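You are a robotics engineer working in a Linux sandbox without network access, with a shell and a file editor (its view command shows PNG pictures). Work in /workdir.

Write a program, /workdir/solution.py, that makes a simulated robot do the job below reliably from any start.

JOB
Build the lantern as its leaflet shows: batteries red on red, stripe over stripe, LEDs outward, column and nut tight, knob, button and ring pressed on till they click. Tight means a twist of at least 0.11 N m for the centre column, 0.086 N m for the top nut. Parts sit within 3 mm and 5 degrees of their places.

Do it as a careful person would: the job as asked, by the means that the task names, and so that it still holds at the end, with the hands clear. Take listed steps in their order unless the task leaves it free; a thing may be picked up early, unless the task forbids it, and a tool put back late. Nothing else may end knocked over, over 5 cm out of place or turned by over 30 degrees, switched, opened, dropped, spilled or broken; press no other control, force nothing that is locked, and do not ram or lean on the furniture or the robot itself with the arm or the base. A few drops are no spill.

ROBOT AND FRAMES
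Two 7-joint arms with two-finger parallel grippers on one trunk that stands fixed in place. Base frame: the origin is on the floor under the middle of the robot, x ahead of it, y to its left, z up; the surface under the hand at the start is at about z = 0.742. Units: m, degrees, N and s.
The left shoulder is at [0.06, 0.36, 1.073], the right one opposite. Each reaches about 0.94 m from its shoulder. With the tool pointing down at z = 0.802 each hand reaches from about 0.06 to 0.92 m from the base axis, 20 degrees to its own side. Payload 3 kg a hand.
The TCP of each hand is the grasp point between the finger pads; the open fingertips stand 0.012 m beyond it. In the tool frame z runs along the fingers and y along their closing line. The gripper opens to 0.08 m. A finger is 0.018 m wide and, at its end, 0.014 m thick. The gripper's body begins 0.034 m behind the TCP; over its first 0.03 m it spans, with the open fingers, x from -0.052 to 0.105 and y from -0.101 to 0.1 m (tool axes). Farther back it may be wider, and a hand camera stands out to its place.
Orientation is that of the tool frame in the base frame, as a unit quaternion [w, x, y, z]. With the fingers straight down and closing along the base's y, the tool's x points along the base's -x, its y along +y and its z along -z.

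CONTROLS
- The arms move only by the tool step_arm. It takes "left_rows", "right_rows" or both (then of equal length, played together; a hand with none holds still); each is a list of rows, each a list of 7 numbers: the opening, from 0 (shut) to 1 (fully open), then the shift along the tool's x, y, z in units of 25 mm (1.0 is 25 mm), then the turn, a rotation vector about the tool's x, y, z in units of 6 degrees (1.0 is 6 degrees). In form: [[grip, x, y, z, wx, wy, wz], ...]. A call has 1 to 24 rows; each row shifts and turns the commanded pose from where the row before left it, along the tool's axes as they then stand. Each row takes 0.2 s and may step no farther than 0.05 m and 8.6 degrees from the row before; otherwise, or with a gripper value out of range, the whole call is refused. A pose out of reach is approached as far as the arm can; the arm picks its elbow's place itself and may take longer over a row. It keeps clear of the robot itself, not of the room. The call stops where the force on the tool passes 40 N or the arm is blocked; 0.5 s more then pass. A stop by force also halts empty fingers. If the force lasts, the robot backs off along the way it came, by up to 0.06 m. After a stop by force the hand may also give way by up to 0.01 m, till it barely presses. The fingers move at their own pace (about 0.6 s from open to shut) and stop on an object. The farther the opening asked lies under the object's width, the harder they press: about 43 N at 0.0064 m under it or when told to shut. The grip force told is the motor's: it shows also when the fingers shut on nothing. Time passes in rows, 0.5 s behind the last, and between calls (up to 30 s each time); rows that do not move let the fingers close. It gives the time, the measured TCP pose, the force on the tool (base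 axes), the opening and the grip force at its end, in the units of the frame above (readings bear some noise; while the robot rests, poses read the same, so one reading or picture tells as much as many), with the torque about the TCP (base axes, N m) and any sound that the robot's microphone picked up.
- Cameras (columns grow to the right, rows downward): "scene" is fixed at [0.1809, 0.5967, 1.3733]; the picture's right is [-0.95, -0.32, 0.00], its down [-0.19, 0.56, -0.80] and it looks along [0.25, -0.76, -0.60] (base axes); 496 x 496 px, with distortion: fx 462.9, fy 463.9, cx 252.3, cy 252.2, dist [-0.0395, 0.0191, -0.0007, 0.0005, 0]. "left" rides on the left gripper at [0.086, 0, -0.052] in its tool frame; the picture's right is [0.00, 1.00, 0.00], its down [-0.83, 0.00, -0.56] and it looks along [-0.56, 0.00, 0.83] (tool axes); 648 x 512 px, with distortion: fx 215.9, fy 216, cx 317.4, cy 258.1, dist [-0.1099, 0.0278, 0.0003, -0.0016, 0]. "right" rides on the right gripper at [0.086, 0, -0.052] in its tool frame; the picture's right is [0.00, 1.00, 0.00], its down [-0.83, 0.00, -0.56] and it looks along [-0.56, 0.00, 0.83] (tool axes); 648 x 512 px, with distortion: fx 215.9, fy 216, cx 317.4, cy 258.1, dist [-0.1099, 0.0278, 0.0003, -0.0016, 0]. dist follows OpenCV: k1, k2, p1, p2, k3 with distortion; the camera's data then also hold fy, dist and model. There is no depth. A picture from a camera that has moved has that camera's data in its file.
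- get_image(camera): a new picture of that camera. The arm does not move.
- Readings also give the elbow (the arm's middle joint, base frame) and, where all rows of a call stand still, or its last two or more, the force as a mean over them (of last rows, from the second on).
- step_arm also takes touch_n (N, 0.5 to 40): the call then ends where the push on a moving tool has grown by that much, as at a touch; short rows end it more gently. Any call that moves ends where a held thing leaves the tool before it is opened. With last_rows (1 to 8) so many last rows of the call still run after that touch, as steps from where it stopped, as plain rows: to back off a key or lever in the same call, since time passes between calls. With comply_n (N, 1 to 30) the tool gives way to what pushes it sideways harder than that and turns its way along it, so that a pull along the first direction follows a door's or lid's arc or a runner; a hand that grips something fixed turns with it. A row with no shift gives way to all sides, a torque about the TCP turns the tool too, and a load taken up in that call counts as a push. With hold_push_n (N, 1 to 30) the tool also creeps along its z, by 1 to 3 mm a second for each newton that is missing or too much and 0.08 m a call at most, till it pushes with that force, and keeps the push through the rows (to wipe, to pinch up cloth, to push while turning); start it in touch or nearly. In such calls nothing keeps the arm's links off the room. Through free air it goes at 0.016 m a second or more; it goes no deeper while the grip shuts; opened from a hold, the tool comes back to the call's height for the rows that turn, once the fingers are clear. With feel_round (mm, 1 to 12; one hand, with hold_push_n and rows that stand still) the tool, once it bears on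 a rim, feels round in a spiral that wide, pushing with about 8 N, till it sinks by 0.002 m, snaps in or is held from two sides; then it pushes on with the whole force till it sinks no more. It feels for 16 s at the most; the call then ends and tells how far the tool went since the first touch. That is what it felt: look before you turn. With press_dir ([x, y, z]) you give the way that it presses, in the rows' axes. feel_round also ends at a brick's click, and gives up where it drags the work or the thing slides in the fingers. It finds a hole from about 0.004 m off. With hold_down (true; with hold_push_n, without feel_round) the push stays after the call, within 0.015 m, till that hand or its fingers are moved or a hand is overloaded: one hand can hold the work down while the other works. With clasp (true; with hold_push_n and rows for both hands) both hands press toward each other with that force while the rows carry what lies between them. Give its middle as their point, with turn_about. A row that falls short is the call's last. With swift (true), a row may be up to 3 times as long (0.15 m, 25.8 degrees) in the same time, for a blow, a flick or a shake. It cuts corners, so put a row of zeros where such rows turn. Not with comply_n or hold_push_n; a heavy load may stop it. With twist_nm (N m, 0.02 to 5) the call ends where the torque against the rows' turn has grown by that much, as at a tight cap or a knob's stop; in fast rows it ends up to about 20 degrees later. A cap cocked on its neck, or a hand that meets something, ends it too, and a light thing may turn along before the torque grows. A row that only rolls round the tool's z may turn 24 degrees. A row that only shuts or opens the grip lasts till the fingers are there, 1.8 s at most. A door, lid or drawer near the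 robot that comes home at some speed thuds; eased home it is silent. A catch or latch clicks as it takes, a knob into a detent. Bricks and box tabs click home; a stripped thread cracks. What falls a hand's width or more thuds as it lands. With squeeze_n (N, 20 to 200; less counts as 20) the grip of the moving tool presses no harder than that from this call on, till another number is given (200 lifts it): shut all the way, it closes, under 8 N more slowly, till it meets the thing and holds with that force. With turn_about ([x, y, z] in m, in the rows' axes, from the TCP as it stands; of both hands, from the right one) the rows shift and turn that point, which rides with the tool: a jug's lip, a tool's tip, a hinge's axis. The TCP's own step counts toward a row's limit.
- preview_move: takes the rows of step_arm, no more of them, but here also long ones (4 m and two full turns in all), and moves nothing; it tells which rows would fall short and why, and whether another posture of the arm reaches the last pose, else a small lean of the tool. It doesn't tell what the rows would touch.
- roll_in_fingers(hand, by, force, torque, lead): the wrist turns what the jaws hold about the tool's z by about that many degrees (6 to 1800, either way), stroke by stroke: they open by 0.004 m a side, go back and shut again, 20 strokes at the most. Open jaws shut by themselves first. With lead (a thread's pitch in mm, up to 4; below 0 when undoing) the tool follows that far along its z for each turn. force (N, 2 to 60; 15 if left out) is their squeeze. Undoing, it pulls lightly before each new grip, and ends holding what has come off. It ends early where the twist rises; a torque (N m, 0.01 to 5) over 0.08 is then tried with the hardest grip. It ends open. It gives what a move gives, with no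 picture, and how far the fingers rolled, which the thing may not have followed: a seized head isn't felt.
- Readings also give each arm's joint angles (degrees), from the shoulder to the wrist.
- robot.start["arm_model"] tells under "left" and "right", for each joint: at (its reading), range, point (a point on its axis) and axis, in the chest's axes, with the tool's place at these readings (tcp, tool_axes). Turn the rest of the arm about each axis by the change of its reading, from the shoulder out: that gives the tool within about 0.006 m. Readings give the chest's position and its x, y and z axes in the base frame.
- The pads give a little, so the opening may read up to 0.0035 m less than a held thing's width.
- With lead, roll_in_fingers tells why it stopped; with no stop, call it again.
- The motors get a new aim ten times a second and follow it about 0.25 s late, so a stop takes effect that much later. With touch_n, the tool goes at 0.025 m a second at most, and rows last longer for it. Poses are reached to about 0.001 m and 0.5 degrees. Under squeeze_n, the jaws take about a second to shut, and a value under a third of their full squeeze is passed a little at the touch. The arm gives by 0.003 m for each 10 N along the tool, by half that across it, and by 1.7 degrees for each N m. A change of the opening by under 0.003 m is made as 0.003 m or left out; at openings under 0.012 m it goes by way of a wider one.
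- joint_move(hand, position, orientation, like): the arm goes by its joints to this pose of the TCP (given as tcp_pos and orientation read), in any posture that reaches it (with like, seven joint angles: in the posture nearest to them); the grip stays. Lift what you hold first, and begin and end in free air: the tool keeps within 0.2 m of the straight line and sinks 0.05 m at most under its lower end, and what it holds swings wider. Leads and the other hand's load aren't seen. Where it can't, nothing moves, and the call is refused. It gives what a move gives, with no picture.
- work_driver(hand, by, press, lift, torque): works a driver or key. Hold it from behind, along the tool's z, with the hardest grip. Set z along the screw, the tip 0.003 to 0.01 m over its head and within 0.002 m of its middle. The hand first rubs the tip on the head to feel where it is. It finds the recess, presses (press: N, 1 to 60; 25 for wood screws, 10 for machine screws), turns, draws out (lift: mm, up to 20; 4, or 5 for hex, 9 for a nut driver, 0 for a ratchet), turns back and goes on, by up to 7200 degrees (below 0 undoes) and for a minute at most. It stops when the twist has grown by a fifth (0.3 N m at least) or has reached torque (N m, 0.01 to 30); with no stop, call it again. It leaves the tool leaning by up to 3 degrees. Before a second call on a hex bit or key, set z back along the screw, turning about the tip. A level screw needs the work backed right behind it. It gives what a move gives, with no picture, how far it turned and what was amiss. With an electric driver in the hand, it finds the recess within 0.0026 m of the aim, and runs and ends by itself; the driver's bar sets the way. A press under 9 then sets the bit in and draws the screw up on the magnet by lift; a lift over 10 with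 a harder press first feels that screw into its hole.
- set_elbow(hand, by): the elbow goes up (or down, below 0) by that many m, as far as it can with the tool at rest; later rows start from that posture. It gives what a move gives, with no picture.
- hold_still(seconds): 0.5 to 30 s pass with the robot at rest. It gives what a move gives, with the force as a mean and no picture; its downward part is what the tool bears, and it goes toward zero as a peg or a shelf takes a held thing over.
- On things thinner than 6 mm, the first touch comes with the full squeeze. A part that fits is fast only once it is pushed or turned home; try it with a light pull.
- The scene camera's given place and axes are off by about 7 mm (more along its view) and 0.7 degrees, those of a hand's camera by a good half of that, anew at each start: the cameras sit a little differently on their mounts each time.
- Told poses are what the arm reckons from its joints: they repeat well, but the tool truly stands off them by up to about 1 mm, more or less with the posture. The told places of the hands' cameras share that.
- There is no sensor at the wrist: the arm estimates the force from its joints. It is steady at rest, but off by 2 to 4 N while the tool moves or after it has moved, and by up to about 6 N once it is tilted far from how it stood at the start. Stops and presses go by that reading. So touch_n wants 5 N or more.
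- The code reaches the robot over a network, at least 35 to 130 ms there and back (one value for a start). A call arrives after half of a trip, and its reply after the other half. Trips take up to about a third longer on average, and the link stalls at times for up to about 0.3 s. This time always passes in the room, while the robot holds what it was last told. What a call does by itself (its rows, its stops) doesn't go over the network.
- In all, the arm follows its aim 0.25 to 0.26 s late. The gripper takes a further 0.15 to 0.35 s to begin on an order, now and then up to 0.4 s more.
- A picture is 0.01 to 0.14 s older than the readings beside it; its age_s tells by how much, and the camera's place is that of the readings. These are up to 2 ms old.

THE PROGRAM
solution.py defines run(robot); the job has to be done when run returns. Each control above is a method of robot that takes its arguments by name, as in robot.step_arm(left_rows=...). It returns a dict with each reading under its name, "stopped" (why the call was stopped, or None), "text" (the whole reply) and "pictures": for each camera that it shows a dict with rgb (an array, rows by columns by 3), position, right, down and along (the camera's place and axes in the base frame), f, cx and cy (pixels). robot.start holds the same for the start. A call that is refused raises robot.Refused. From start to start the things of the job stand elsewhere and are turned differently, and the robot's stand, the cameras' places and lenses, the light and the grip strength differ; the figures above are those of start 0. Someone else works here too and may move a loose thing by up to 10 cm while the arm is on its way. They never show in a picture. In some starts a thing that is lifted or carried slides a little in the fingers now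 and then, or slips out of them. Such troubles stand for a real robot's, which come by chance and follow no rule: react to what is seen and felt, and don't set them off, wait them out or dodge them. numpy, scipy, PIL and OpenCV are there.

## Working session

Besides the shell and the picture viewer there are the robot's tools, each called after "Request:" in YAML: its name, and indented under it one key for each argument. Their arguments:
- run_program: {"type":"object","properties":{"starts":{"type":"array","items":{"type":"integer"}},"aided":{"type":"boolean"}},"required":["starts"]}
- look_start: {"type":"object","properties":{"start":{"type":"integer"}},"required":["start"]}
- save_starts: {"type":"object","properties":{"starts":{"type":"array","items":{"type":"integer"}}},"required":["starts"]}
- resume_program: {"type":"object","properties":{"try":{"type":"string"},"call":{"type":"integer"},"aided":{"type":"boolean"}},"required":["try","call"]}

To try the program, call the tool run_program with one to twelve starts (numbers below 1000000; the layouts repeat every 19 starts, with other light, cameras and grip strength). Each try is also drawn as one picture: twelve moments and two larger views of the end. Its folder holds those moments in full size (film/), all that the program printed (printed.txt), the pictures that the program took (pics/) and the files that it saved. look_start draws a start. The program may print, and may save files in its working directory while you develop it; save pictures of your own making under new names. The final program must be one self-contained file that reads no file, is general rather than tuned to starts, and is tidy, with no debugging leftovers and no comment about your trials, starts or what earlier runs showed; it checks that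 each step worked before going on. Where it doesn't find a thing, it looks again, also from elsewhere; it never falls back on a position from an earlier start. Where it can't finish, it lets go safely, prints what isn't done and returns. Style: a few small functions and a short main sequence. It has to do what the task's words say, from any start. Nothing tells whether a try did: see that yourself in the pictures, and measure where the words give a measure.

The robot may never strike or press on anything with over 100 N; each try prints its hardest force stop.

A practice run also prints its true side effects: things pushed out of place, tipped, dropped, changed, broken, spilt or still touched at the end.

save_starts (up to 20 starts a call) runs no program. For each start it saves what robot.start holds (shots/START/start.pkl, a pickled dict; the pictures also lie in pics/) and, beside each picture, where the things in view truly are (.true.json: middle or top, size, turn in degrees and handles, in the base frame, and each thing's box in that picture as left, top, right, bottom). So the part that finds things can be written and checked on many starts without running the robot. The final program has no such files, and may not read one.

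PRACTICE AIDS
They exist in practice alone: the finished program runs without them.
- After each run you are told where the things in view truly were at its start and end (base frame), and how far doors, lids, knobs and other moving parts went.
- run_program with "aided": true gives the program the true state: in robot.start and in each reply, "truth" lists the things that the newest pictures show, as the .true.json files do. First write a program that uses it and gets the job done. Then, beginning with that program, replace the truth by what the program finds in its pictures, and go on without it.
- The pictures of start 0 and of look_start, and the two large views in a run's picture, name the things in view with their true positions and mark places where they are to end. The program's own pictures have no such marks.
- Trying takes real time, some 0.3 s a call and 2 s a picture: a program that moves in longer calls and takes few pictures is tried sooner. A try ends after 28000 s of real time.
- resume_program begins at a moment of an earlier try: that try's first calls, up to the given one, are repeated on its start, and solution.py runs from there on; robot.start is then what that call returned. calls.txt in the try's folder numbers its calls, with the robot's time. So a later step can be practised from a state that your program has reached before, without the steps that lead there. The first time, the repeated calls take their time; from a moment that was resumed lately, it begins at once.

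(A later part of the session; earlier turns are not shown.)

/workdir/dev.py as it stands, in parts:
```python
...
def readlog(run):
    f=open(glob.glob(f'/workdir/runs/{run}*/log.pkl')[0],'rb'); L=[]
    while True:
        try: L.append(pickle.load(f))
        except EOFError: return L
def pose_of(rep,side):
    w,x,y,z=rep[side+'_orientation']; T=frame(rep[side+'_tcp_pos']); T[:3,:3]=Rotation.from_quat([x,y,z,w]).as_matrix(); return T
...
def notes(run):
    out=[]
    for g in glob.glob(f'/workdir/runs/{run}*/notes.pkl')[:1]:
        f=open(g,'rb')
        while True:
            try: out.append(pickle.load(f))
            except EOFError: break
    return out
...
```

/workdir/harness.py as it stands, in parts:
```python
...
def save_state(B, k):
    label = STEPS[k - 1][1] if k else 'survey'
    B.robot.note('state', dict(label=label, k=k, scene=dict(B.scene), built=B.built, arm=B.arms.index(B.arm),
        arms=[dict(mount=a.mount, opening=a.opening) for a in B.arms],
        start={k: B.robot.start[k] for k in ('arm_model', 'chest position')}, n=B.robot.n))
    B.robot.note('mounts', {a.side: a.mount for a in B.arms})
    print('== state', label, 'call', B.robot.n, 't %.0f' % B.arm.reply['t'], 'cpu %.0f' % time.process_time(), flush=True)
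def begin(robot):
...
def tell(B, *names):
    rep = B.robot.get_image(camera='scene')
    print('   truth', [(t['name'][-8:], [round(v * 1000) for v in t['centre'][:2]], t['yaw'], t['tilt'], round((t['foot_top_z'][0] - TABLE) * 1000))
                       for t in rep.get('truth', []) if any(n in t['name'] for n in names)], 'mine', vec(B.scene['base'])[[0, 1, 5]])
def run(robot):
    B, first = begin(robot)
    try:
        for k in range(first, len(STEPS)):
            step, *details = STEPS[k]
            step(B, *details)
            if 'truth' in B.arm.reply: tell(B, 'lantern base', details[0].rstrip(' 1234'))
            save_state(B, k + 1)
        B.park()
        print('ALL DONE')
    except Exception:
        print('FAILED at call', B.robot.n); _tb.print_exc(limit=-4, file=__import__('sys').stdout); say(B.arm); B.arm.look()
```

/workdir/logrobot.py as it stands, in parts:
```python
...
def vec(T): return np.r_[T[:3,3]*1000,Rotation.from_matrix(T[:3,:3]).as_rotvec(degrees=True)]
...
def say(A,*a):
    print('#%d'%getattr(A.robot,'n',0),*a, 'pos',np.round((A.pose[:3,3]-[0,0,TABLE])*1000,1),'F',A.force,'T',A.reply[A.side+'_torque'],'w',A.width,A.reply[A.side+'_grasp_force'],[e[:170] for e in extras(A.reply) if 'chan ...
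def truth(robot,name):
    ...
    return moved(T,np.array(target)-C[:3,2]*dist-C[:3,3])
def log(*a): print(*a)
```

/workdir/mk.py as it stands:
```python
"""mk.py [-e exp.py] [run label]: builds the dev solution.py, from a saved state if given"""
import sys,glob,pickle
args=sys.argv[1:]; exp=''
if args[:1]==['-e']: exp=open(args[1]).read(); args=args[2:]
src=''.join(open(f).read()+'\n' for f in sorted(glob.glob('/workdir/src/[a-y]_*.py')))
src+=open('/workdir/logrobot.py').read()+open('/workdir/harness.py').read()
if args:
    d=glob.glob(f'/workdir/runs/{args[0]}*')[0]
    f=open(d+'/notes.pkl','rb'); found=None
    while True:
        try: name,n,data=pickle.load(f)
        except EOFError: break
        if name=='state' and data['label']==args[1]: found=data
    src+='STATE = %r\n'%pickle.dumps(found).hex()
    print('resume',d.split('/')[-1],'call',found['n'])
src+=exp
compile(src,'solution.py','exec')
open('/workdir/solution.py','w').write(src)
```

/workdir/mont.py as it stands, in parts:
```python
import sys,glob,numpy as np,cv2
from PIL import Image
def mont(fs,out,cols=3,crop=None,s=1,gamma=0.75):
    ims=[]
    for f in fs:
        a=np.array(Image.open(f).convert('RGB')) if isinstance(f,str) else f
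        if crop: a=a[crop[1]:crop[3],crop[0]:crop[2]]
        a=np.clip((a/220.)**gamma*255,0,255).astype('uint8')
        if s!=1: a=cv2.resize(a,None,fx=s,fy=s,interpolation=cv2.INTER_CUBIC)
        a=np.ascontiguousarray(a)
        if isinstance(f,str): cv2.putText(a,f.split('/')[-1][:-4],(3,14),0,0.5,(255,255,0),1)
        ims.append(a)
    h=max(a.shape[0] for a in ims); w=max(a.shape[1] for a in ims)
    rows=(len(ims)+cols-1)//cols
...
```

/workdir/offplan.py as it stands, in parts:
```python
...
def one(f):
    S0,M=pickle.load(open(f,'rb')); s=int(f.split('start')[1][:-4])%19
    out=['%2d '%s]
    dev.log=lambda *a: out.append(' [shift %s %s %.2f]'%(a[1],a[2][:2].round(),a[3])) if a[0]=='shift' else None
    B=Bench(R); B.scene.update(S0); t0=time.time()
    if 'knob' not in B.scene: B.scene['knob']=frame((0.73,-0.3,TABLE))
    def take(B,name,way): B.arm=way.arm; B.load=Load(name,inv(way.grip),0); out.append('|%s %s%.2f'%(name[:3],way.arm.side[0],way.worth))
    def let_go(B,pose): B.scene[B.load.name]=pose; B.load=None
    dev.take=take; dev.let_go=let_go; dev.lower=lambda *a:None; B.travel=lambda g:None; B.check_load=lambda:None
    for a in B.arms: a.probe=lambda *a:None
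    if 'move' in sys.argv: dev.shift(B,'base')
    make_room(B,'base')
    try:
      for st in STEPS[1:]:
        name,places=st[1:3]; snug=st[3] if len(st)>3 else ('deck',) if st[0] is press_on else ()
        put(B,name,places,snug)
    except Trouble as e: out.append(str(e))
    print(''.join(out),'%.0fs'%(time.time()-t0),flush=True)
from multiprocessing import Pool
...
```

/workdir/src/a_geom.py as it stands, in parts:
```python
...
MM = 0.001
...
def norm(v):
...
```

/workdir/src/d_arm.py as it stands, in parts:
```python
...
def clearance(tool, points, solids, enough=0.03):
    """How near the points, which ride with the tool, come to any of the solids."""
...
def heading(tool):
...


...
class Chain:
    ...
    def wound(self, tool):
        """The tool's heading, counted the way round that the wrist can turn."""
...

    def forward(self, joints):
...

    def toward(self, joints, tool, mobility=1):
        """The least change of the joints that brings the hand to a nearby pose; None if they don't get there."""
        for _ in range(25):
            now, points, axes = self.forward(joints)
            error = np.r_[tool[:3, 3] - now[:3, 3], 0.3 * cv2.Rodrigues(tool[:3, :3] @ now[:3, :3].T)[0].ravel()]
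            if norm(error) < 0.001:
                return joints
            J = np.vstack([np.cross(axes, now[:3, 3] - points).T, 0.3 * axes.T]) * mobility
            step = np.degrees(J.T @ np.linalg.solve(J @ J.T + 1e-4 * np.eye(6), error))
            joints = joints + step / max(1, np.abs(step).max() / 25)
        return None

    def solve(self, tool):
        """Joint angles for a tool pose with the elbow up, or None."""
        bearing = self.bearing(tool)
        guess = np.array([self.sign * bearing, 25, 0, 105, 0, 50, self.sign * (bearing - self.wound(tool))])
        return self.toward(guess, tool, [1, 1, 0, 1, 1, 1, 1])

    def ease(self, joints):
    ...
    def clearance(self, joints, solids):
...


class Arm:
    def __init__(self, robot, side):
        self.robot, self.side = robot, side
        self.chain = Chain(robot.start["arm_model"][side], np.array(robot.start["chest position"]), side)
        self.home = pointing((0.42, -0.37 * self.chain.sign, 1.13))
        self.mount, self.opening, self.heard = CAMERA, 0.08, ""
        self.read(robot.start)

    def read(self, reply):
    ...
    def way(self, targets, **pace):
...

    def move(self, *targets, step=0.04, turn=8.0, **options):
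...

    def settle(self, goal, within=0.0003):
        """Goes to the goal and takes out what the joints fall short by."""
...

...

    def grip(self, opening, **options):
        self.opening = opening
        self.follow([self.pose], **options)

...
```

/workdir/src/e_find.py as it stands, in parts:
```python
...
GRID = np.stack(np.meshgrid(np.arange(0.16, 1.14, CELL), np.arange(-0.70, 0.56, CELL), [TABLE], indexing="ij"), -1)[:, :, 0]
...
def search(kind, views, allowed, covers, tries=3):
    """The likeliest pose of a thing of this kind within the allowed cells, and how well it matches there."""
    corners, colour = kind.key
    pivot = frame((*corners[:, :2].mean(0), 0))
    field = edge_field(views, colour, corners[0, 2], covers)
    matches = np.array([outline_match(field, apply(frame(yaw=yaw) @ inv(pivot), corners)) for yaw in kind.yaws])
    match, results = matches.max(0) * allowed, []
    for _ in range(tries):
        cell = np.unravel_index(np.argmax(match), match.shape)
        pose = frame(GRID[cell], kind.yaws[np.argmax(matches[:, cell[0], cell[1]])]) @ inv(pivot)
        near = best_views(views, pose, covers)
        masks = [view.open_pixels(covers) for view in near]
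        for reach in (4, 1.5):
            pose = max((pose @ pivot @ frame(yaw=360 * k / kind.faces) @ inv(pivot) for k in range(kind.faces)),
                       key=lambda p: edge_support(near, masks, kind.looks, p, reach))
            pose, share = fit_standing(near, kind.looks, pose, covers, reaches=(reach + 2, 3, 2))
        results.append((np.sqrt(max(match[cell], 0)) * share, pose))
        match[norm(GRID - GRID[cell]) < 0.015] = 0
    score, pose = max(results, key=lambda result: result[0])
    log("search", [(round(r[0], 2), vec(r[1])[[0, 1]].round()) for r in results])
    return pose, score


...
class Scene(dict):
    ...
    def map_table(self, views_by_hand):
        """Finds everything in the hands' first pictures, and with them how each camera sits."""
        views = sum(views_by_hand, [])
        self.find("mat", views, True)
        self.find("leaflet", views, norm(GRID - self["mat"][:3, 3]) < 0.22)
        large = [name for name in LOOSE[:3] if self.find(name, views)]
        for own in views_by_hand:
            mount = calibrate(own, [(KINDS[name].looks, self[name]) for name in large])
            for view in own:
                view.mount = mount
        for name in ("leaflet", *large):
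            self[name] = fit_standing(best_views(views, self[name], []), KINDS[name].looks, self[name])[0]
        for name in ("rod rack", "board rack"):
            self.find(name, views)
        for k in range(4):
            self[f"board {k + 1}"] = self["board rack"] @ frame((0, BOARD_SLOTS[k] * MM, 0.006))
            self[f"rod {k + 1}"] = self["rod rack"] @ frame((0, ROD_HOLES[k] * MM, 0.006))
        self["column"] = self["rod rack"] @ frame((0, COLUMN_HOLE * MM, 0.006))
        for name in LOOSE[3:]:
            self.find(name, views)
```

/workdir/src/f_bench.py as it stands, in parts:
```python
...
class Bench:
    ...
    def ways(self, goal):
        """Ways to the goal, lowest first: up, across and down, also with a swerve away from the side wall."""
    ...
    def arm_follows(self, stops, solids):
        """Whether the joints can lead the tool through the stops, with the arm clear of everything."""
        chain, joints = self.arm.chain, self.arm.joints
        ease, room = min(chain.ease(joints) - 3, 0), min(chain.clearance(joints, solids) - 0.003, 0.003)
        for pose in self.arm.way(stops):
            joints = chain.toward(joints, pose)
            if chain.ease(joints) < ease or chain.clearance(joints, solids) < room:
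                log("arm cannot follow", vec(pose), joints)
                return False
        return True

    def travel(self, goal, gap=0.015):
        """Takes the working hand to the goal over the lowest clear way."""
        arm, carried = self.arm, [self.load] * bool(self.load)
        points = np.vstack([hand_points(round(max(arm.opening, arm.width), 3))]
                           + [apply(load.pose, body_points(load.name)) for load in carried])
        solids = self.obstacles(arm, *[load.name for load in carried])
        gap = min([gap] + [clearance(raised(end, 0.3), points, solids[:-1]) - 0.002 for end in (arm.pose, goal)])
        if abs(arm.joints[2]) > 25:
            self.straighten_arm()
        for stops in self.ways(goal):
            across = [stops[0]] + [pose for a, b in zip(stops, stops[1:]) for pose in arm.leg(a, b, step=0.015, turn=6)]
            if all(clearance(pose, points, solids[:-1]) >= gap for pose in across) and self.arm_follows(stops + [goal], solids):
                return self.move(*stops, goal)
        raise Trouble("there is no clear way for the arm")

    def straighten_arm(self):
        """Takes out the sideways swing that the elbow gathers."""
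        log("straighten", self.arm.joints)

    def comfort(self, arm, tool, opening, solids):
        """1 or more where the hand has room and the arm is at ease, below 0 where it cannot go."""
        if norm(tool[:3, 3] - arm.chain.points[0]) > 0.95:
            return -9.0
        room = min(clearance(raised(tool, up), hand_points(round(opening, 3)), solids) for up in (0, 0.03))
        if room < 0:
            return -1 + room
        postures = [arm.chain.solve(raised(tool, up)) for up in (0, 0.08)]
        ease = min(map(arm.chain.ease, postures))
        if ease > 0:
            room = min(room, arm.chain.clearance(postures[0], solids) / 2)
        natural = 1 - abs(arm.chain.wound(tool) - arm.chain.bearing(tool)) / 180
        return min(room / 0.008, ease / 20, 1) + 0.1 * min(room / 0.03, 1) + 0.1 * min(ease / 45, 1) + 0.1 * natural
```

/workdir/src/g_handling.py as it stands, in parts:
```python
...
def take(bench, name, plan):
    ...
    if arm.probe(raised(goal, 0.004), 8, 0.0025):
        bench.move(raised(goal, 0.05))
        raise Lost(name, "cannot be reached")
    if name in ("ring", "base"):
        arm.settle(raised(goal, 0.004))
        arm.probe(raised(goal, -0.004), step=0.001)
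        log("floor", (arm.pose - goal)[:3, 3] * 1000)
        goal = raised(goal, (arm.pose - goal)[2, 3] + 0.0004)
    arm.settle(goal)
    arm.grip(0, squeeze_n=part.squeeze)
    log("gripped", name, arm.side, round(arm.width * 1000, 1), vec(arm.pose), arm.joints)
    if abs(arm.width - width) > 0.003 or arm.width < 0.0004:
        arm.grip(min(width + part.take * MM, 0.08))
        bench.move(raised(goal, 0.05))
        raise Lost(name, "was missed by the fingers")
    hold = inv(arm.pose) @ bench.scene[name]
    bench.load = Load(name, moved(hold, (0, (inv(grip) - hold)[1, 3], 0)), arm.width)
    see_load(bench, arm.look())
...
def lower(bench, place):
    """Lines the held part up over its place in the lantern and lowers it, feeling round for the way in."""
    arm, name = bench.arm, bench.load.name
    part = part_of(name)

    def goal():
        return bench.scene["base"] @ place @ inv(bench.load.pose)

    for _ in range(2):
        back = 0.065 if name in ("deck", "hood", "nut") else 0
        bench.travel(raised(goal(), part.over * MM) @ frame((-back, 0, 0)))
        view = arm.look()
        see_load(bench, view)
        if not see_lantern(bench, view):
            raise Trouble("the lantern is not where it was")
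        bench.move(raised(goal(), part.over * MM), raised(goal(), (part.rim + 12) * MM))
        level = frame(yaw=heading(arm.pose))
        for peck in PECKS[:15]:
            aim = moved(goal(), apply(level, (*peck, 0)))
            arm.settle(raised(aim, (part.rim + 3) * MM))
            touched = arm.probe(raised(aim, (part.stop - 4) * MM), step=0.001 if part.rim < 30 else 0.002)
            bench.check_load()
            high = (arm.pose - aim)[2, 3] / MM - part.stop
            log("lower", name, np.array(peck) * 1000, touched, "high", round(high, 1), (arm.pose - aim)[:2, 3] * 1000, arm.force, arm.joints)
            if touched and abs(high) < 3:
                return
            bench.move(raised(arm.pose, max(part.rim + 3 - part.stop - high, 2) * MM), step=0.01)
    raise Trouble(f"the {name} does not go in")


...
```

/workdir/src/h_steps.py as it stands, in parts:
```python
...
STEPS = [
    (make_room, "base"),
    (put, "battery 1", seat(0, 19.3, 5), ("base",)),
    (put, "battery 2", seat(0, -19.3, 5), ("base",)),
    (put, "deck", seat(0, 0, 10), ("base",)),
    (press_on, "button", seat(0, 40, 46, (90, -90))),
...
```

```bash
cd /workdir && python3 - <<'EOF'
import re
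def sub(f,a,b):
    s=open(f).read(); assert s.count(a)==1,(f,a,s.count(a)); open(f,'w').write(s.replace(a,b))
sub('src/e_find.py','''norm(GRID - self["mat"][:3, 3]) < 0.22)''','''norm(GRID - self["mat"][:3, 3] - (0.13, 0, 0)) < 0.15)''')
sub('src/e_find.py','''    log("search", [(round(r[0], 2), vec(r[1])[[0, 1]].round()) for r in results])\n''','')
sub('src/d_arm.py','-0.37 * self.chain.sign, 1.13))','-0.37 * self.chain.sign, 1.32))')
sub('src/d_arm.py','''    def toward(self, joints, tool, mobility=1):
        """The least change of the joints that brings the hand to a nearby pose; None if they don't get there."""
        for _ in range(25):''','''    def solve(self, tool):
        """Joint angles for a tool pose with the elbow up, or None."""
        bearing = self.bearing(tool)
        joints = np.array([self.sign * bearing, 25, 0, 105, 0, 50, self.sign * (bearing - self.wound(tool))])
        for _ in range(25):''')
sub('src/d_arm.py','* mobility\n','* [1, 1, 0, 1, 1, 1, 1]\n')
sub('src/d_arm.py','''    def solve(self, tool):
        """Joint angles for a tool pose with the elbow up, or None."""
        bearing = self.bearing(tool)
        guess = np.array([self.sign * bearing, 25, 0, 105, 0, 50, self.sign * (bearing - self.wound(tool))])
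        return self.toward(guess, tool, [1, 1, 0, 1, 1, 1, 1])
''','''    def swing(self, joints):
        """How far the elbow stands aside from the upright plane through shoulder and wrist."""
        points = self.forward(joints)[1]
        across = np.cross((0, 0, 1), points[5] - points[1])
        return abs((points[3] - points[1]) @ across) / norm(across)
''')
sub('src/d_arm.py','''    def grip(self, opening, **options):''','''    def raise_elbow(self):
        """Takes out the sideways swing that the elbow gathers on long ways."""
        if self.chain.swing(self.joints) > 0.05:
            log("swing", round(self.chain.swing(self.joints), 3), self.joints, vec(self.pose))
            self.read(self.robot.set_elbow(hand=self.side, by=0.2))
            log("  now", round(self.chain.swing(self.joints), 3), self.joints, vec(self.pose), self.reply["stopped"])

    def grip(self, opening, **options):''')
sub('src/f_bench.py','''        chain, joints = self.arm.chain, self.arm.joints
        ease, room = min(chain.ease(joints) - 3, 0), min(chain.clearance(joints, solids) - 0.003, 0.003)
        for pose in self.arm.way(stops):
            joints = chain.toward(joints, pose)
''','''        chain, joints = self.arm.chain, self.arm.joints
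        ease, room = min(chain.ease(joints) - 3, 0), min(chain.clearance(joints, solids) - 0.003, 0.003)
        for pose in self.arm.way(stops):
            joints = chain.solve(pose)
''')
sub('src/f_bench.py','''        if abs(arm.joints[2]) > 25:
            self.straighten_arm()
''','')
sub('src/f_bench.py','''                return self.move(*stops, goal)
''','''                self.move(*stops)
                arm.raise_elbow()
                return self.move(goal)
''')
sub('src/f_bench.py','''    def straighten_arm(self):
        """Takes out the sideways swing that the elbow gathers."""
        log("straighten", self.arm.joints)

''','')
sub('src/f_bench.py','''        natural = 1 - abs(arm.chain.wound(tool) - arm.chain.bearing(tool)) / 180
''','''        natural = 1 - abs(arm.chain.wound(tool) - arm.chain.bearing(tool)) / 180 - 30 * max(0, arm.chain.sign * tool[1, 3] - 0.17)
''')
sub('src/g_handling.py','    arm.settle(goal)\n    arm.grip(0, squeeze','    arm.settle(goal, 0.0006)\n    arm.grip(0, squeeze')
sub('src/g_handling.py','(part.stop - 4) * MM','(part.stop - 7) * MM')
sub('src/g_handling.py','if touched and abs(high) < 3:','if abs(high) < 3:')
sub('logrobot.py','def log(*a): print(*a)','''_devlog = open('dev.txt', 'w', buffering=1)
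def log(*a): print(*a, file=_devlog)''')
s=open('logrobot.py').read().replace("    print('#%d'","    log('#%d'"); open('logrobot.py','w').write(s)
s=open('harness.py').read().replace("print('== state'","log('== state'").replace(", flush=True","").replace("print('   truth'","log('   truth'").replace("limit=-4","limit=-2")
s=s.replace("""    B, first = begin(robot)
    try:""","""    B, first = begin(robot); k = first
    try:""").replace("print('FAILED at call', B.robot.n)","print('FAILED', STEPS[k][1], 'at call', B.robot.n)")
open('harness.py','w').write(s)
s=open('offplan.py').read().replace("print(''.join(out)","print(''.join(o for o in out if not (o[0]=='|' and float(o[-4:])>0.8))")
open('offplan.py','w').write(s)
EOF
OMP_NUM_THREADS=1 python3 offplan.py; python3 - <<'EOF'
from dev import *
class R: start=readlog('011')[0][2]
for s in ('left','right'):
    a=Arm(R,s); q=a.chain.solve(a.home); print(q,a.chain.forward(q)[1][[1,3,5]],a.chain.swing(q))
EOF
```

```text
 0 |rod r0.49 3s
 1  3s
 2 |bat l0.52|dec l0.41 3s
 3 |bat l0.58|but l0.68|hoo l0.80 [shift ring [340. -20.] 0.67]|rin l0.67 3s
 4 |boa l0.59|rod r0.72 3s
 6  2s
 5  [shift battery 2 [ 420. -140.] 1.36] 4s
 7  [shift base [ 380. -120.] 1.30] [shift battery 1 [420. 120.] 1.33]|boa l0.36|ret r0.58|rod r0.69|nut r0.68 3s
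 9 |bat l0.75 [shift knob [460.  80.] -1.00]no hand can get at the knob 1s
 8  [shift base [360. -60.] 1.18]|boa l0.67 [shift hood [ 540. -160.] 0.71]|hoo r0.71 5s
16  [shift base [620. -80.] 1.37] [shift battery 1 [560. 200.] 1.30]|kno r0.70|boa l0.77|ret r0.31 3s
11  [shift battery 2 [460. 160.] 1.37]|but r0.80 [shift knob [420. 140.] 0.98] 4s
[ -1.58 -31.43   0.   112.49   0.    98.94  -1.59] [[ 0.06  0.36  1.07]
 [-0.03  0.36  1.39]
 [ 0.33  0.37  1.53]] 4.361928162444217e-06
[ -1.58 -31.44   0.   112.51  -0.01  98.94  -1.59] [[ 0.06 -0.36  1.07]
 [-0.03 -0.36  1.39]
 [ 0.33 -0.37  1.53]] 1.9325495742937182e-05
```

```bash
cd /workdir && python3 mk.py
```

```text
(no output)
```

Request:
run_program:
  starts: [38,40,45,41,47]
  aided: true

```text
start 38: the program ran to its end; ended at 375 s after 210 calls; force stops 0; side effects: none; picture: runs/023_start38/film.png
truly, at the start (base frame, m): lantern base middle [0.55, -0.152, 0.752], turned 22.0 degrees; battery middle [0.348, -0.056, 0.759], turned -165.0 degrees; battery middle [0.427, -0.167, 0.759], turned -133.0 degrees; lantern deck middle [0.337, 0.119, 0.768], turned 37.0 degrees; led board middle [0.591, 0.168, 0.783], turned -90.0 degrees; led board middle [0.589, 0.126, 0.783], turned -90.0 degrees; led board middle [0.589, 0.084, 0.783], turned -90.0 degrees; led board middle [0.589, 0.042, 0.783], turned -90.0 degrees; guard rod middle [0.615, -0.31, 0.794], turned -90.0 degrees; guard rod middle [0.615, -0.352, 0.794], turned -90.0 degrees; guard rod middle [0.615, -0.394, 0.794], turned -90.0 degrees; guard rod middle [0.615, -0.436, 0.794], turned -90.0 degrees; board retainer middle [0.349, -0.345, 0.749], turned 29.0 degrees; clear globe middle [0.532, -0.536, 0.788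], turned 29.0 degrees; lantern hood middle [0.501, -0.361, 0.756], turned -159.0 degrees; dimmer knob middle [0.49, 0.056, 0.749], turned -153.0 degrees
truly, at the end (base frame, m): lantern base middle [0.551, -0.153, 0.752], turned 22.0 degrees; lantern deck middle [0.55, -0.153, 0.778], turned 22.0 degrees; led board middle [0.536, -0.159, 0.827], turned -68.0 degrees; led board middle [0.556, -0.167, 0.827], turned 22.0 degrees; led board middle [0.543, -0.081, 0.743], turned 121.0 degrees; led board middle [0.589, 0.042, 0.783], turned -90.0 degrees; guard rod middle [0.615, -0.31, 0.794], turned -90.0 degrees; guard rod middle [0.615, -0.352, 0.794], turned -90.0 degrees; guard rod middle [0.615, -0.394, 0.794], turned -90.0 degrees; guard rod middle [0.615, -0.436, 0.794], turned -90.0 degrees; board retainer middle [0.349, -0.345, 0.749], turned 29.0 degrees; clear globe middle [0.532, -0.536, 0.788], turned 29.0 degrees; lantern hood middle [0.501, -0.361, 0.756], turned -159.0 degrees; dimmer knob middle [0.565, -0.19, 0.795], turned 155.0 degrees; switch button middle [0.535, -0.116, 0.795], turned 63.0 degrees; centre column middle [0.615, -0.482, 0.836], turned -90.0 degrees
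FAILED board 3 at call 209
Traceback (most recent call last):
  File "solution.py", line 808, in travel
    self.move(*stops)
    ~~~~~~~~~^^^^^^^^
  File "solution.py", line 775, in move
    raise Trouble("the arm was stopped on its way")
<run_path>.Trouble: the arm was stopped on its way

start 40: the program ran to its end; ended at 648 s after 299 calls; force stops 0; side effects: none; picture: runs/023_start40/film.png
truly, at the start (base frame, m): lantern base middle [0.542, 0.048, 0.752], turned -174.0 degrees; battery middle [0.373, 0.167, 0.759], turned 58.0 degrees; battery middle [0.657, 0.281, 0.759], turned -91.0 degrees; lantern deck middle [0.475, 0.336, 0.768], turned 22.0 degrees; led board middle [0.591, 0.368, 0.783], turned -90.0 degrees; led board middle [0.589, 0.326, 0.783], turned -90.0 degrees; led board middle [0.589, 0.284, 0.783], turned -90.0 degrees; led board middle [0.589, 0.242, 0.783], turned -90.0 degrees; guard rod middle [0.615, -0.11, 0.794], turned -90.0 degrees; guard rod middle [0.615, -0.152, 0.794], turned -90.0 degrees; guard rod middle [0.615, -0.194, 0.794], turned -90.0 degrees; guard rod middle [0.615, -0.236, 0.794], turned -90.0 degrees; board retainer middle [0.568, 0.185, 0.749], turned -175.0 degrees; clear globe middle [0.385, -0.036, 0.788], turned -101.0 degrees; lantern hood middle [0.391, -0.298, 0.756], turned 105.0 degrees; dimmer knob middle [0.688, 0.35, 0.749], turned 12.0 degrees
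truly, at the end (base frame, m): lantern base middle [0.543, 0.048, 0.752], turned -175.0 degrees; lantern deck middle [0.543, 0.047, 0.778], turned -175.0 degrees; led board middle [0.558, 0.049, 0.827], turned 95.0 degrees; led board middle [0.542, 0.062, 0.827], turned -176.0 degrees; led board middle [0.53, 0.047, 0.827], turned -85.0 degrees; led board middle [0.544, 0.032, 0.827], turned 4.0 degrees; guard rod middle [0.615, -0.11, 0.794], turned -90.0 degrees; guard rod middle [0.615, -0.152, 0.794], turned -90.0 degrees; guard rod middle [0.615, -0.194, 0.794], turned -90.0 degrees; guard rod middle [0.615, -0.236, 0.794], turned -90.0 degrees; board retainer middle [0.543, 0.048, 0.863], turned -130.0 degrees; clear globe middle [0.385, -0.036, 0.788], turned -104.0 degrees; lantern hood middle [0.391, -0.298, 0.756], turned 105.0 degrees; dimmer knob middle [0.54, 0.087, 0.795], turned 77.0 degrees; switch button middle [0.546, 0.007, 0.795], turned 119.0 degrees; centre column middle [0.543, 0.048, 0.837], turned -78.0 degrees
FAILED globe at call 298
Traceback (most recent call last):
  File "solution.py", line 962, in take
    bench.move(raised(arm.pose, 0.05), step=0.01)
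    ~~~~~~~~~~^^^^^^^^^^^^^^^^^^^^^^^^^^^^^^^^^^^
  File "solution.py", line 775, in move
    raise Trouble("the arm was stopped on its way")
<run_path>.Trouble: the arm was stopped on its way

start 45: the program ran to its end; ended at 1478 s after 662 calls; force stops 0; side effects: lantern ring is still touched; picture: runs/023_start45/film.png
truly, at the start (base frame, m): lantern base middle [0.482, -0.254, 0.752], turned 3.0 degrees; battery middle [0.624, -0.018, 0.759], turned -82.0 degrees; battery middle [0.703, 0.173, 0.759], turned -28.0 degrees; lantern deck middle [0.489, -0.002, 0.768], turned -63.0 degrees; led board middle [0.591, 0.168, 0.783], turned -90.0 degrees; led board middle [0.589, 0.126, 0.783], turned -90.0 degrees; led board middle [0.589, 0.084, 0.783], turned -90.0 degrees; led board middle [0.589, 0.042, 0.783], turned -90.0 degrees; guard rod middle [0.615, -0.31, 0.794], turned -90.0 degrees; guard rod middle [0.615, -0.352, 0.794], turned -90.0 degrees; guard rod middle [0.615, -0.394, 0.794], turned -90.0 degrees; guard rod middle [0.615, -0.436, 0.794], turned -90.0 degrees; board retainer middle [0.364, -0.51, 0.749], turned -101.0 degrees; clear globe middle [0.717, -0.551, 0.788], turned 79.0 degrees; lantern hood middle [0.5, -0.482, 0.756], turned 111.0 degrees; dimmer knob middle [0.345, 0.119, 0.749], turned 142.0 degrees
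truly, at the end (base frame, m): lantern base middle [0.38, -0.121, 0.752], turned -1.0 degrees; lantern deck middle [0.381, -0.121, 0.778], turned -1.0 degrees; led board middle [0.367, -0.121, 0.827], turned -91.0 degrees; led board middle [0.38, -0.136, 0.827], turned -1.0 degrees; led board middle [0.395, -0.121, 0.827], turned 89.0 degrees; led board middle [0.381, -0.107, 0.827], turned 179.0 degrees; guard rod middle [0.412, -0.091, 0.834], turned -136.0 degrees; guard rod middle [0.35, -0.09, 0.834], turned -46.0 degrees; guard rod middle [0.349, -0.151, 0.834], turned -161.0 degrees; board retainer middle [0.381, -0.121, 0.863], turned -38.0 degrees; clear globe middle [0.38, -0.12, 0.834], turned 139.0 degrees; lantern hood middle [0.38, -0.121, 0.887], turned 152.0 degrees; dimmer knob middle [0.38, -0.161, 0.795], turned 167.0 degrees; switch button middle [0.381, -0.081, 0.795], turned -131.0 degrees; centre column middle [0.38, -0.121, 0.837], turned -47.0 degrees; top nut middle [0.38, -0.121, 0.907], turned 22.0 degrees
FAILED ring at call 661
Traceback (most recent call last):
  File "solution.py", line 1067, in bring
    lower(bench, places[way.target])
    ~~~~~^^^^^^^^^^^^^^^^^^^^^^^^^^^
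  File "solution.py", line 1039, in lower
    raise Trouble("the lantern is not where it was")
<run_path>.Trouble: the lantern is not where it was

start 41: the program ran to its end; ended at 431 s after 252 calls; force stops 0; side effects: none; picture: runs/023_start41/film.png
truly, at the start (base frame, m): lantern base middle [0.537, -0.002, 0.752], turned -94.0 degrees; battery middle [0.6, 0.294, 0.759], turned -109.0 degrees; battery middle [0.394, 0.366, 0.759], turned -92.0 degrees; lantern deck middle [0.403, 0.192, 0.768], turned 103.0 degrees; led board middle [0.541, 0.368, 0.783], turned -90.0 degrees; led board middle [0.539, 0.326, 0.783], turned -90.0 degrees; led board middle [0.539, 0.284, 0.783], turned -90.0 degrees; led board middle [0.539, 0.242, 0.783], turned -90.0 degrees; guard rod middle [0.565, -0.11, 0.794], turned -90.0 degrees; guard rod middle [0.565, -0.152, 0.794], turned -90.0 degrees; guard rod middle [0.565, -0.194, 0.794], turned -90.0 degrees; guard rod middle [0.565, -0.236, 0.794], turned -90.0 degrees; board retainer middle [0.455, -0.24, 0.749], turned -167.0 degrees; clear globe middle [0.478, -0.136, 0.788], turned 70.0 degrees; lantern hood middle [0.306, -0.376, 0.756], turned 146.0 degrees; dimmer knob middle [0.293, -0.139, 0.749], turned 123.0 degrees
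truly, at the end (base frame, m): lantern base middle [0.537, -0.002, 0.752], turned -94.0 degrees; lantern deck middle [0.537, -0.002, 0.778], turned -94.0 degrees; led board middle [0.538, 0.013, 0.827], turned 177.0 degrees; led board middle [0.522, -0.001, 0.827], turned -93.0 degrees; led board middle [0.536, -0.017, 0.827], turned -3.0 degrees; led board middle [0.552, -0.003, 0.827], turned 86.0 degrees; guard rod middle [0.565, -0.11, 0.794], turned -90.0 degrees; guard rod middle [0.565, -0.152, 0.794], turned -90.0 degrees; guard rod middle [0.565, -0.194, 0.794], turned -90.0 degrees; guard rod middle [0.565, -0.236, 0.794], turned -90.0 degrees; board retainer middle [0.455, -0.24, 0.749], turned -167.0 degrees; clear globe middle [0.478, -0.136, 0.788], turned 70.0 degrees; lantern hood middle [0.306, -0.376, 0.756], turned 146.0 degrees; dimmer knob middle [0.497, 0.0, 0.795], turned 178.0 degrees; switch button middle [0.577, -0.005, 0.795], turned -124.0 degrees; centre column middle [0.564, -0.287, 0.836], turned -90.0 degrees
FAILED column at call 251
Traceback (most recent call last):
  File "solution.py", line 773, in move
    self.check_load()
    ~~~~~~~~~~~~~~~^^
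  File "solution.py", line 769, in check_load
    raise Lost(name, "slipped out of the fingers")
<run_path>.Lost: the column slipped out of the fingers

start 47: the program ran to its end; ended at 377 s after 197 calls; force stops 0; side effects: none; picture: runs/023_start47/film.png
truly, at the start (base frame, m): lantern base middle [0.608, -0.043, 0.752], turned -124.0 degrees; battery middle [0.427, 0.146, 0.759], turned 112.0 degrees; battery middle [0.692, 0.321, 0.759], turned 127.0 degrees; lantern deck middle [0.542, 0.314, 0.768], turned -85.0 degrees; led board middle [0.641, 0.318, 0.783], turned -90.0 degrees; led board middle [0.639, 0.276, 0.783], turned -90.0 degrees; led board middle [0.639, 0.234, 0.783], turned -90.0 degrees; led board middle [0.639, 0.192, 0.783], turned -90.0 degrees; guard rod middle [0.665, -0.16, 0.794], turned -90.0 degrees; guard rod middle [0.665, -0.202, 0.794], turned -90.0 degrees; guard rod middle [0.665, -0.244, 0.794], turned -90.0 degrees; guard rod middle [0.665, -0.286, 0.794], turned -90.0 degrees; board retainer middle [0.405, -0.38, 0.749], turned -22.0 degrees; clear globe middle [0.758, -0.374, 0.788], turned -141.0 degrees; lantern hood middle [0.53, -0.299, 0.756], turned -60.0 degrees; dimmer knob middle [0.701, -0.213, 0.749], turned -146.0 degrees
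truly, at the end (base frame, m): lantern base middle [0.605, -0.041, 0.752], turned -124.0 degrees; lantern deck middle [0.605, -0.041, 0.778], turned -124.0 degrees; led board middle [0.641, 0.318, 0.783], turned -90.0 degrees; led board middle [0.639, 0.276, 0.783], turned -90.0 degrees; led board middle [0.639, 0.234, 0.783], turned -90.0 degrees; led board middle [0.639, 0.192, 0.783], turned -90.0 degrees; guard rod middle [0.665, -0.16, 0.794], turned -90.0 degrees; guard rod middle [0.665, -0.202, 0.794], turned -90.0 degrees; guard rod middle [0.665, -0.244, 0.794], turned -90.0 degrees; guard rod middle [0.665, -0.286, 0.794], turned -90.0 degrees; board retainer middle [0.405, -0.38, 0.749], turned -22.0 degrees; clear globe middle [0.758, -0.374, 0.788], turned -141.0 degrees; lantern hood middle [0.53, -0.299, 0.756], turned -60.0 degrees; dimmer knob middle [0.701, -0.213, 0.749], turned -146.0 degrees; switch button middle [0.728, 0.12, 0.749], turned 82.0 degrees; centre column middle [0.665, -0.332, 0.836], turned -90.0 degrees
FAILED deck at call 196
Traceback (most recent call last):
  File "solution.py", line 773, in move
    self.check_load()
    ~~~~~~~~~~~~~~~^^
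  File "solution.py", line 769, in check_load
    raise Lost(name, "slipped out of the fingers")
<run_path>.Lost: the deck slipped out of the fingers

During handling of the above exception, another exception occurred:

Traceback (most recent call last):
  File "solution.py", line 1073, in bring
    bench.look_for(lost.name)
    ~~~~~~~~~~~~~~^^^^^^^^^^^
  File "solution.py", line 745, in look_for
    raise Trouble(f"the {name} is nowhere to be seen")
<run_path>.Trouble: the deck is nowhere to be seen
```

```bash
cd /workdir; cat > tr.py <<'EOF'
from dev import *
L=readlog(sys.argv[1]); a,b=int(sys.argv[2]),int(sys.argv[3]); key=sys.argv[4] if len(sys.argv)>4 else '###'
n0=0 if L[0][2].get('t',0)==0 else [n for _,n,_ in notes(sys.argv[1])][0]
for i,(n,kw,r) in enumerate(L[1:],n0+1):
    if not a<=i<=b: continue
    if n=='get_image': print(i,'img',kw['camera'],[([round(v*1000) for v in t['centre']],t['yaw'],t['tilt']) for t in r.get('truth',[]) if key in t['name']]); continue
    s='left' if 'left_rows' in kw or kw.get('hand')=='left' else 'right'; P=pose_of(r,s)
    print(i,n[:4],s[0],len(kw.get(s+'_rows',[])),''.join(f'{k[:5]}={v} ' for k,v in kw.items() if 'rows' not in k and k!='hand'),r['t'],(P[:3,3]*1000-[0,0,742]).round(1),'h%.0f'%heading(P),'w',round(r[s+'_gripper_width']*1000,1),r[s+'_grasp_force'],'F',r[s+'_force'],(r['stopped'] or '')[:75],r.get('heard') or '')
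EOF
python3 tr.py 023_start38 201 210 board | cut -c1-230; echo; python3 tr.py 023_start40 292 299 globe; echo; python3 tr.py 023_start41 244 252 column; echo; grep -v "^find\|swing\|  now" runs/023_start47/dev.txt | cut -c1-160 | tail -42
```

```text
201 step r 5  359.8 [589.7  84.8 119.7] h0 w 20.0 0.1 F [-1.5, 0.3, 0.1]  
202 img right [([536, -159, 827], -68.0, 0), ([556, -167, 827], 22.0, 0), ([589, 84, 783], -90.0, 2), ([589, 42, 783], -90.0, 2), ([349, -345, 749], 29.0, 0)]
203 step r 15  363.6 [590.9  82.7  94.6] h90 w 20.0 0.1 F [-1.1, -0.8, -2.0]  
204 step r 9 touch=8  366.0 [591.6  84.2  74.4] h90 w 20.0 0.1 F [-1.6, -0.6, -0.2]  
205 step r 3  367.2 [590.6  83.4  69.7] h90 w 20.0 0.1 F [-0.9, 0.0, -0.8]  
206 step r 1 squee=200  368.4 [590.3  83.5  69.8] h90 w 1.6 34.1 F [-1.3, 0.2, -0.3]  
207 img right [([536, -159, 827], -68.0, 0), ([556, -167, 827], 22.0, 0), ([590, 84, 783], -90.0, 0), ([589, 42, 783], -90.0, 2), ([349, -345, 749], 29.0, 0)]
208 step r 8  370.7 [590.7  83.1 119.3] h90 w 1.6 34.5 F [-1.6, 0.5, -1.1]  
209 step r 24  374.9 [571.7 -82.4 213.8] h-23 w 0.0 26.7 F [-1.3, -0.4, 0.5] stopped in row 18 (right hand): the held thing left the tool; the commanded thud
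210 img right [([536, -159, 827], -68.0, 0), ([556, -167, 827], 22.0, 0), ([543, -81, 743], 121.0, 90), ([589, 42, 783], -90.0, 2), ([349, -345, 749], 29.0, 0)]

292 img left [([385, -36, 788], -101.0, 0)]
293 step l 4  641.4 [384.9 -36.  115.3] h-48 w 79.0 0.0 F [0.6, 0.3, -0.1]  
294 step l 9 touch=8  643.7 [383.6 -36.7  95.5] h-48 w 79.0 0.1 F [0.5, 0.7, -0.6]  
295 step l 3  644.9 [384.3 -36.   91. ] h-48 w 79.0 0.0 F [0.2, 0.5, 0.8]  
296 step l 1 squee=20  646.6 [384.3 -36.   91. ] h-48 w 57.0 20.0 F [0.2, 0.5, 0.7]  
297 img left [([385, -36, 788], -101.0, 0)]
298 step l 8  648.3 [384.  -35.9 141. ] h-48 w 49.0 0.1 F [-2.3, 0.4, -1.6] stopped in row 7 (left hand): the held thing left the tool; the commanded p 
299 img left [([385, -36, 788], -104.0, 0)]

244 step r 5  422.9 [ 565.8 -282.   216.2] h15 w 23.4 0.1 F [-2.7, 0.6, -3.6]  
245 img right [([565, -282, 836], -90.0, 0)]
246 step r 4  424.4 [ 564.9 -283.1  191.1] h15 w 23.4 0.1 F [-3.9, 0.7, 0.5]  
247 step r 9 touch=8  426.8 [ 565.5 -283.1  170. ] h15 w 23.4 0.1 F [-1.2, 0.1, -0.8]  
248 step r 3  428.0 [ 565.4 -283.1  166.1] h15 w 23.4 0.2 F [-0.9, 0.9, -1.3]  
249 step r 1 squee=200  429.0 [ 565.4 -283.1  166.2] h15 w 7.3 34.7 F [-0.9, 1.0, -1.3]  
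250 img right [([565, -283, 836], -90.0, 0)]
251 step r 8  430.8 [ 564.8 -282.6  217. ] h15 w 0.0 23.7 F [-0.8, 1.2, -1.6] stopped in row 7 (right hand): the held thing left the tool; the commanded  
252 img right [([564, -287, 836], -90.0, 4)]

load battery 1 [-0.16  1.27] [-2.03 -0.16] 0.63
load battery 1 [-0.2   1.23] [-0.65 -0.48] 0.59
lantern base [ 1.3  -0.08 -0.  ] 0.94
lower battery 1 [0. 0.] True high 0.0 [-0.31 -0.93] [-0.1 -0.1  2.1] [ 53.1  52.1 -20.1  87.7  23.4  44.6 -10.8]
   truth [('ern base', [607, -43], -124.0, 0, 0), ('battery', [427, 146], 112.0, 0, 0), ('battery', [623, -54], -124.0, 0, 5)] mine [ 607.65  -43.01 -124.03]
== state battery 1 call 38 t 77 cpu 13
plan battery 2 1.32
see battery 2 [-1.04  0.47 -0.1 ] 0.58
gripped battery 2 right 64.6 [427.1  145.6  771.7  176.54  34.55   0.  ] [  42.4   40.6   11.5  108.3  -14.2   32.4 -139. ]
load battery 2 [-0.85  1.21] [-0.46  0.08] 0.71
load battery 2 [-0.46  1.18] [-0.65 -0.22] 0.58
lantern base [ 0.89 -0.07 -0.06] 0.91
lower battery 2 [0. 0.] True high 0.2 [0.26 0.41] [-0.7 -0.2  2.6] [ 44.5  40.1 -12.8 108.6  15.2  33.1  55.9]
   truth [('ern base', [607, -43], -124.0, 0, 0), ('battery', [591, -32], -124.0, 0, 5), ('battery', [623, -54], -124.0, 0, 5)] mine [ 607.1   -43.71 -124.08]
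== state battery 2 call 64 t 125 cpu 14
plan deck 1.23
see deck [ 0.39  0.36 -0.17] 0.95
gripped deck left 50.7 [541.6  314.   791.8   -8.63 179.68  -0.18] [ 22.5  22.7 -14.4 139.   16.9  19.6  -1.4]
load deck [-0.35  0.25] [ 0.22 -0.1 ] 0.79
load deck [4.21 0.38] [-3.15 -0.46] 0.28
lantern base [ 0.21 -0.92  0.08] 0.94
lower deck [0. 0.] True high 6.5 [0.61 0.12] [0.  0.2 0.9] [39.4 42.9 -3.4 95.8  3.5 41.2  0.6]
lower deck [-1.2  0. ] True high 13.5 [ 0.31 -0.25] [-0.1 -0.6 -0.5] [39.3 41.9 -3.2 96.4  3.3 41.4  0.7]
lower deck [1.2 0. ] True high 6.7 [-0.08  0.89] [-0.7 -0.3  1.3] [39.1 42.8 -3.  95.9  3.2 41.1  0.7]
lower deck [ 0. -1.] True high 13.6 [1.47 0.55] [0.3 0.5 0.1] [38.9 42.2 -2.8 95.7  3.1 42.2  0.9]
lower deck [0. 1.] True high 6.8 [ 0.06 -0.51] [-1.  -0.2  3.4] [38.9 42.8 -2.8 95.8  2.7 41.2  1.2]
lower deck [-1.2 -1. ] True high 6.7 [ 1.07 -0.11] [1.3 0.6 1.9] [38.8 42.8 -2.6 95.8  2.5 41.5  1.1]
lower deck [-1.2  1. ] True high 6.6 [-0.04 -0.18] [-1.1 -1.2  1.7] [38.6 42.7 -2.4 96.   2.4 41.4  1.6]
lower deck [ 1.2 -1. ] True high 14.1 [0.17 0.82] [-0.9 -0.4  2.4] [38.4 42.1 -2.2 95.8  2.2 42.1  1.6]
lower deck [1.2 1. ] True high 8.2 [-0.74 -0.05] [-1.4  0.7  2.3] [38.1 42.7 -1.9 95.8  2.1 41.5  1.1]
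lower deck [-2.4  0. ] True high 6.4 [ 1.21 -0.41] [-0.1  0.8  2.3] [37.9 42.7 -1.7 96.1  2.  41.2  1.5]
lower deck [2.4 0. ] True high 9.9 [0.02 0.55] [ 0.1 -0.7  1.1] [37.6 42.8 -1.4 95.3  1.9 41.9  1.5]
lower deck [-2.4 -1. ] True high 6.0 [0.97 0.12] [-0.6  0.4  1.5] [37.4 42.5 -1.1 96.5  1.8 40.7  1.5]
lower deck [-2.4  1. ] True high 5.9 [ 0.36 -0.44] [-0.5 -2.   1.3] [37.3 42.6 -1.1 96.3  1.5 41.1  1.8]
lower deck [ 2.4 -1. ] True high 14.9 [0.17 0.58] [0.5 0.9 2.2] [37.5 42.2 -1.1 95.4  0.9 42.3  2. ]
lower deck [2.4 1. ] True high 13.8 [-0.04  0.22] [-0.2  0.3  0. ] [36.9 42.4 -0.7 95.1  1.2 42.7  1.6]
load deck [-0.28 -1.  ] [2.69 4.37] 0.17
lantern base [-0.83 -2.28  0.62] 0.89
lower deck [0. 0.] True high 18.1 [-0.86 -0.54] [-0.7 -0.5  1.8] [36.8 41.1 -0.3 97.1  0.  41.6  3.6]
LOST deck [604.3  -41.4  829.    51.01 172.26   0.36]
lost: the deck slipped out of the fingers
#196 pos [ 560.2 -440.   303.2] F [ 1.8 -0.5  0.4] T [0.22, 0.32, -0.03] w 0.0797 0.1 
```

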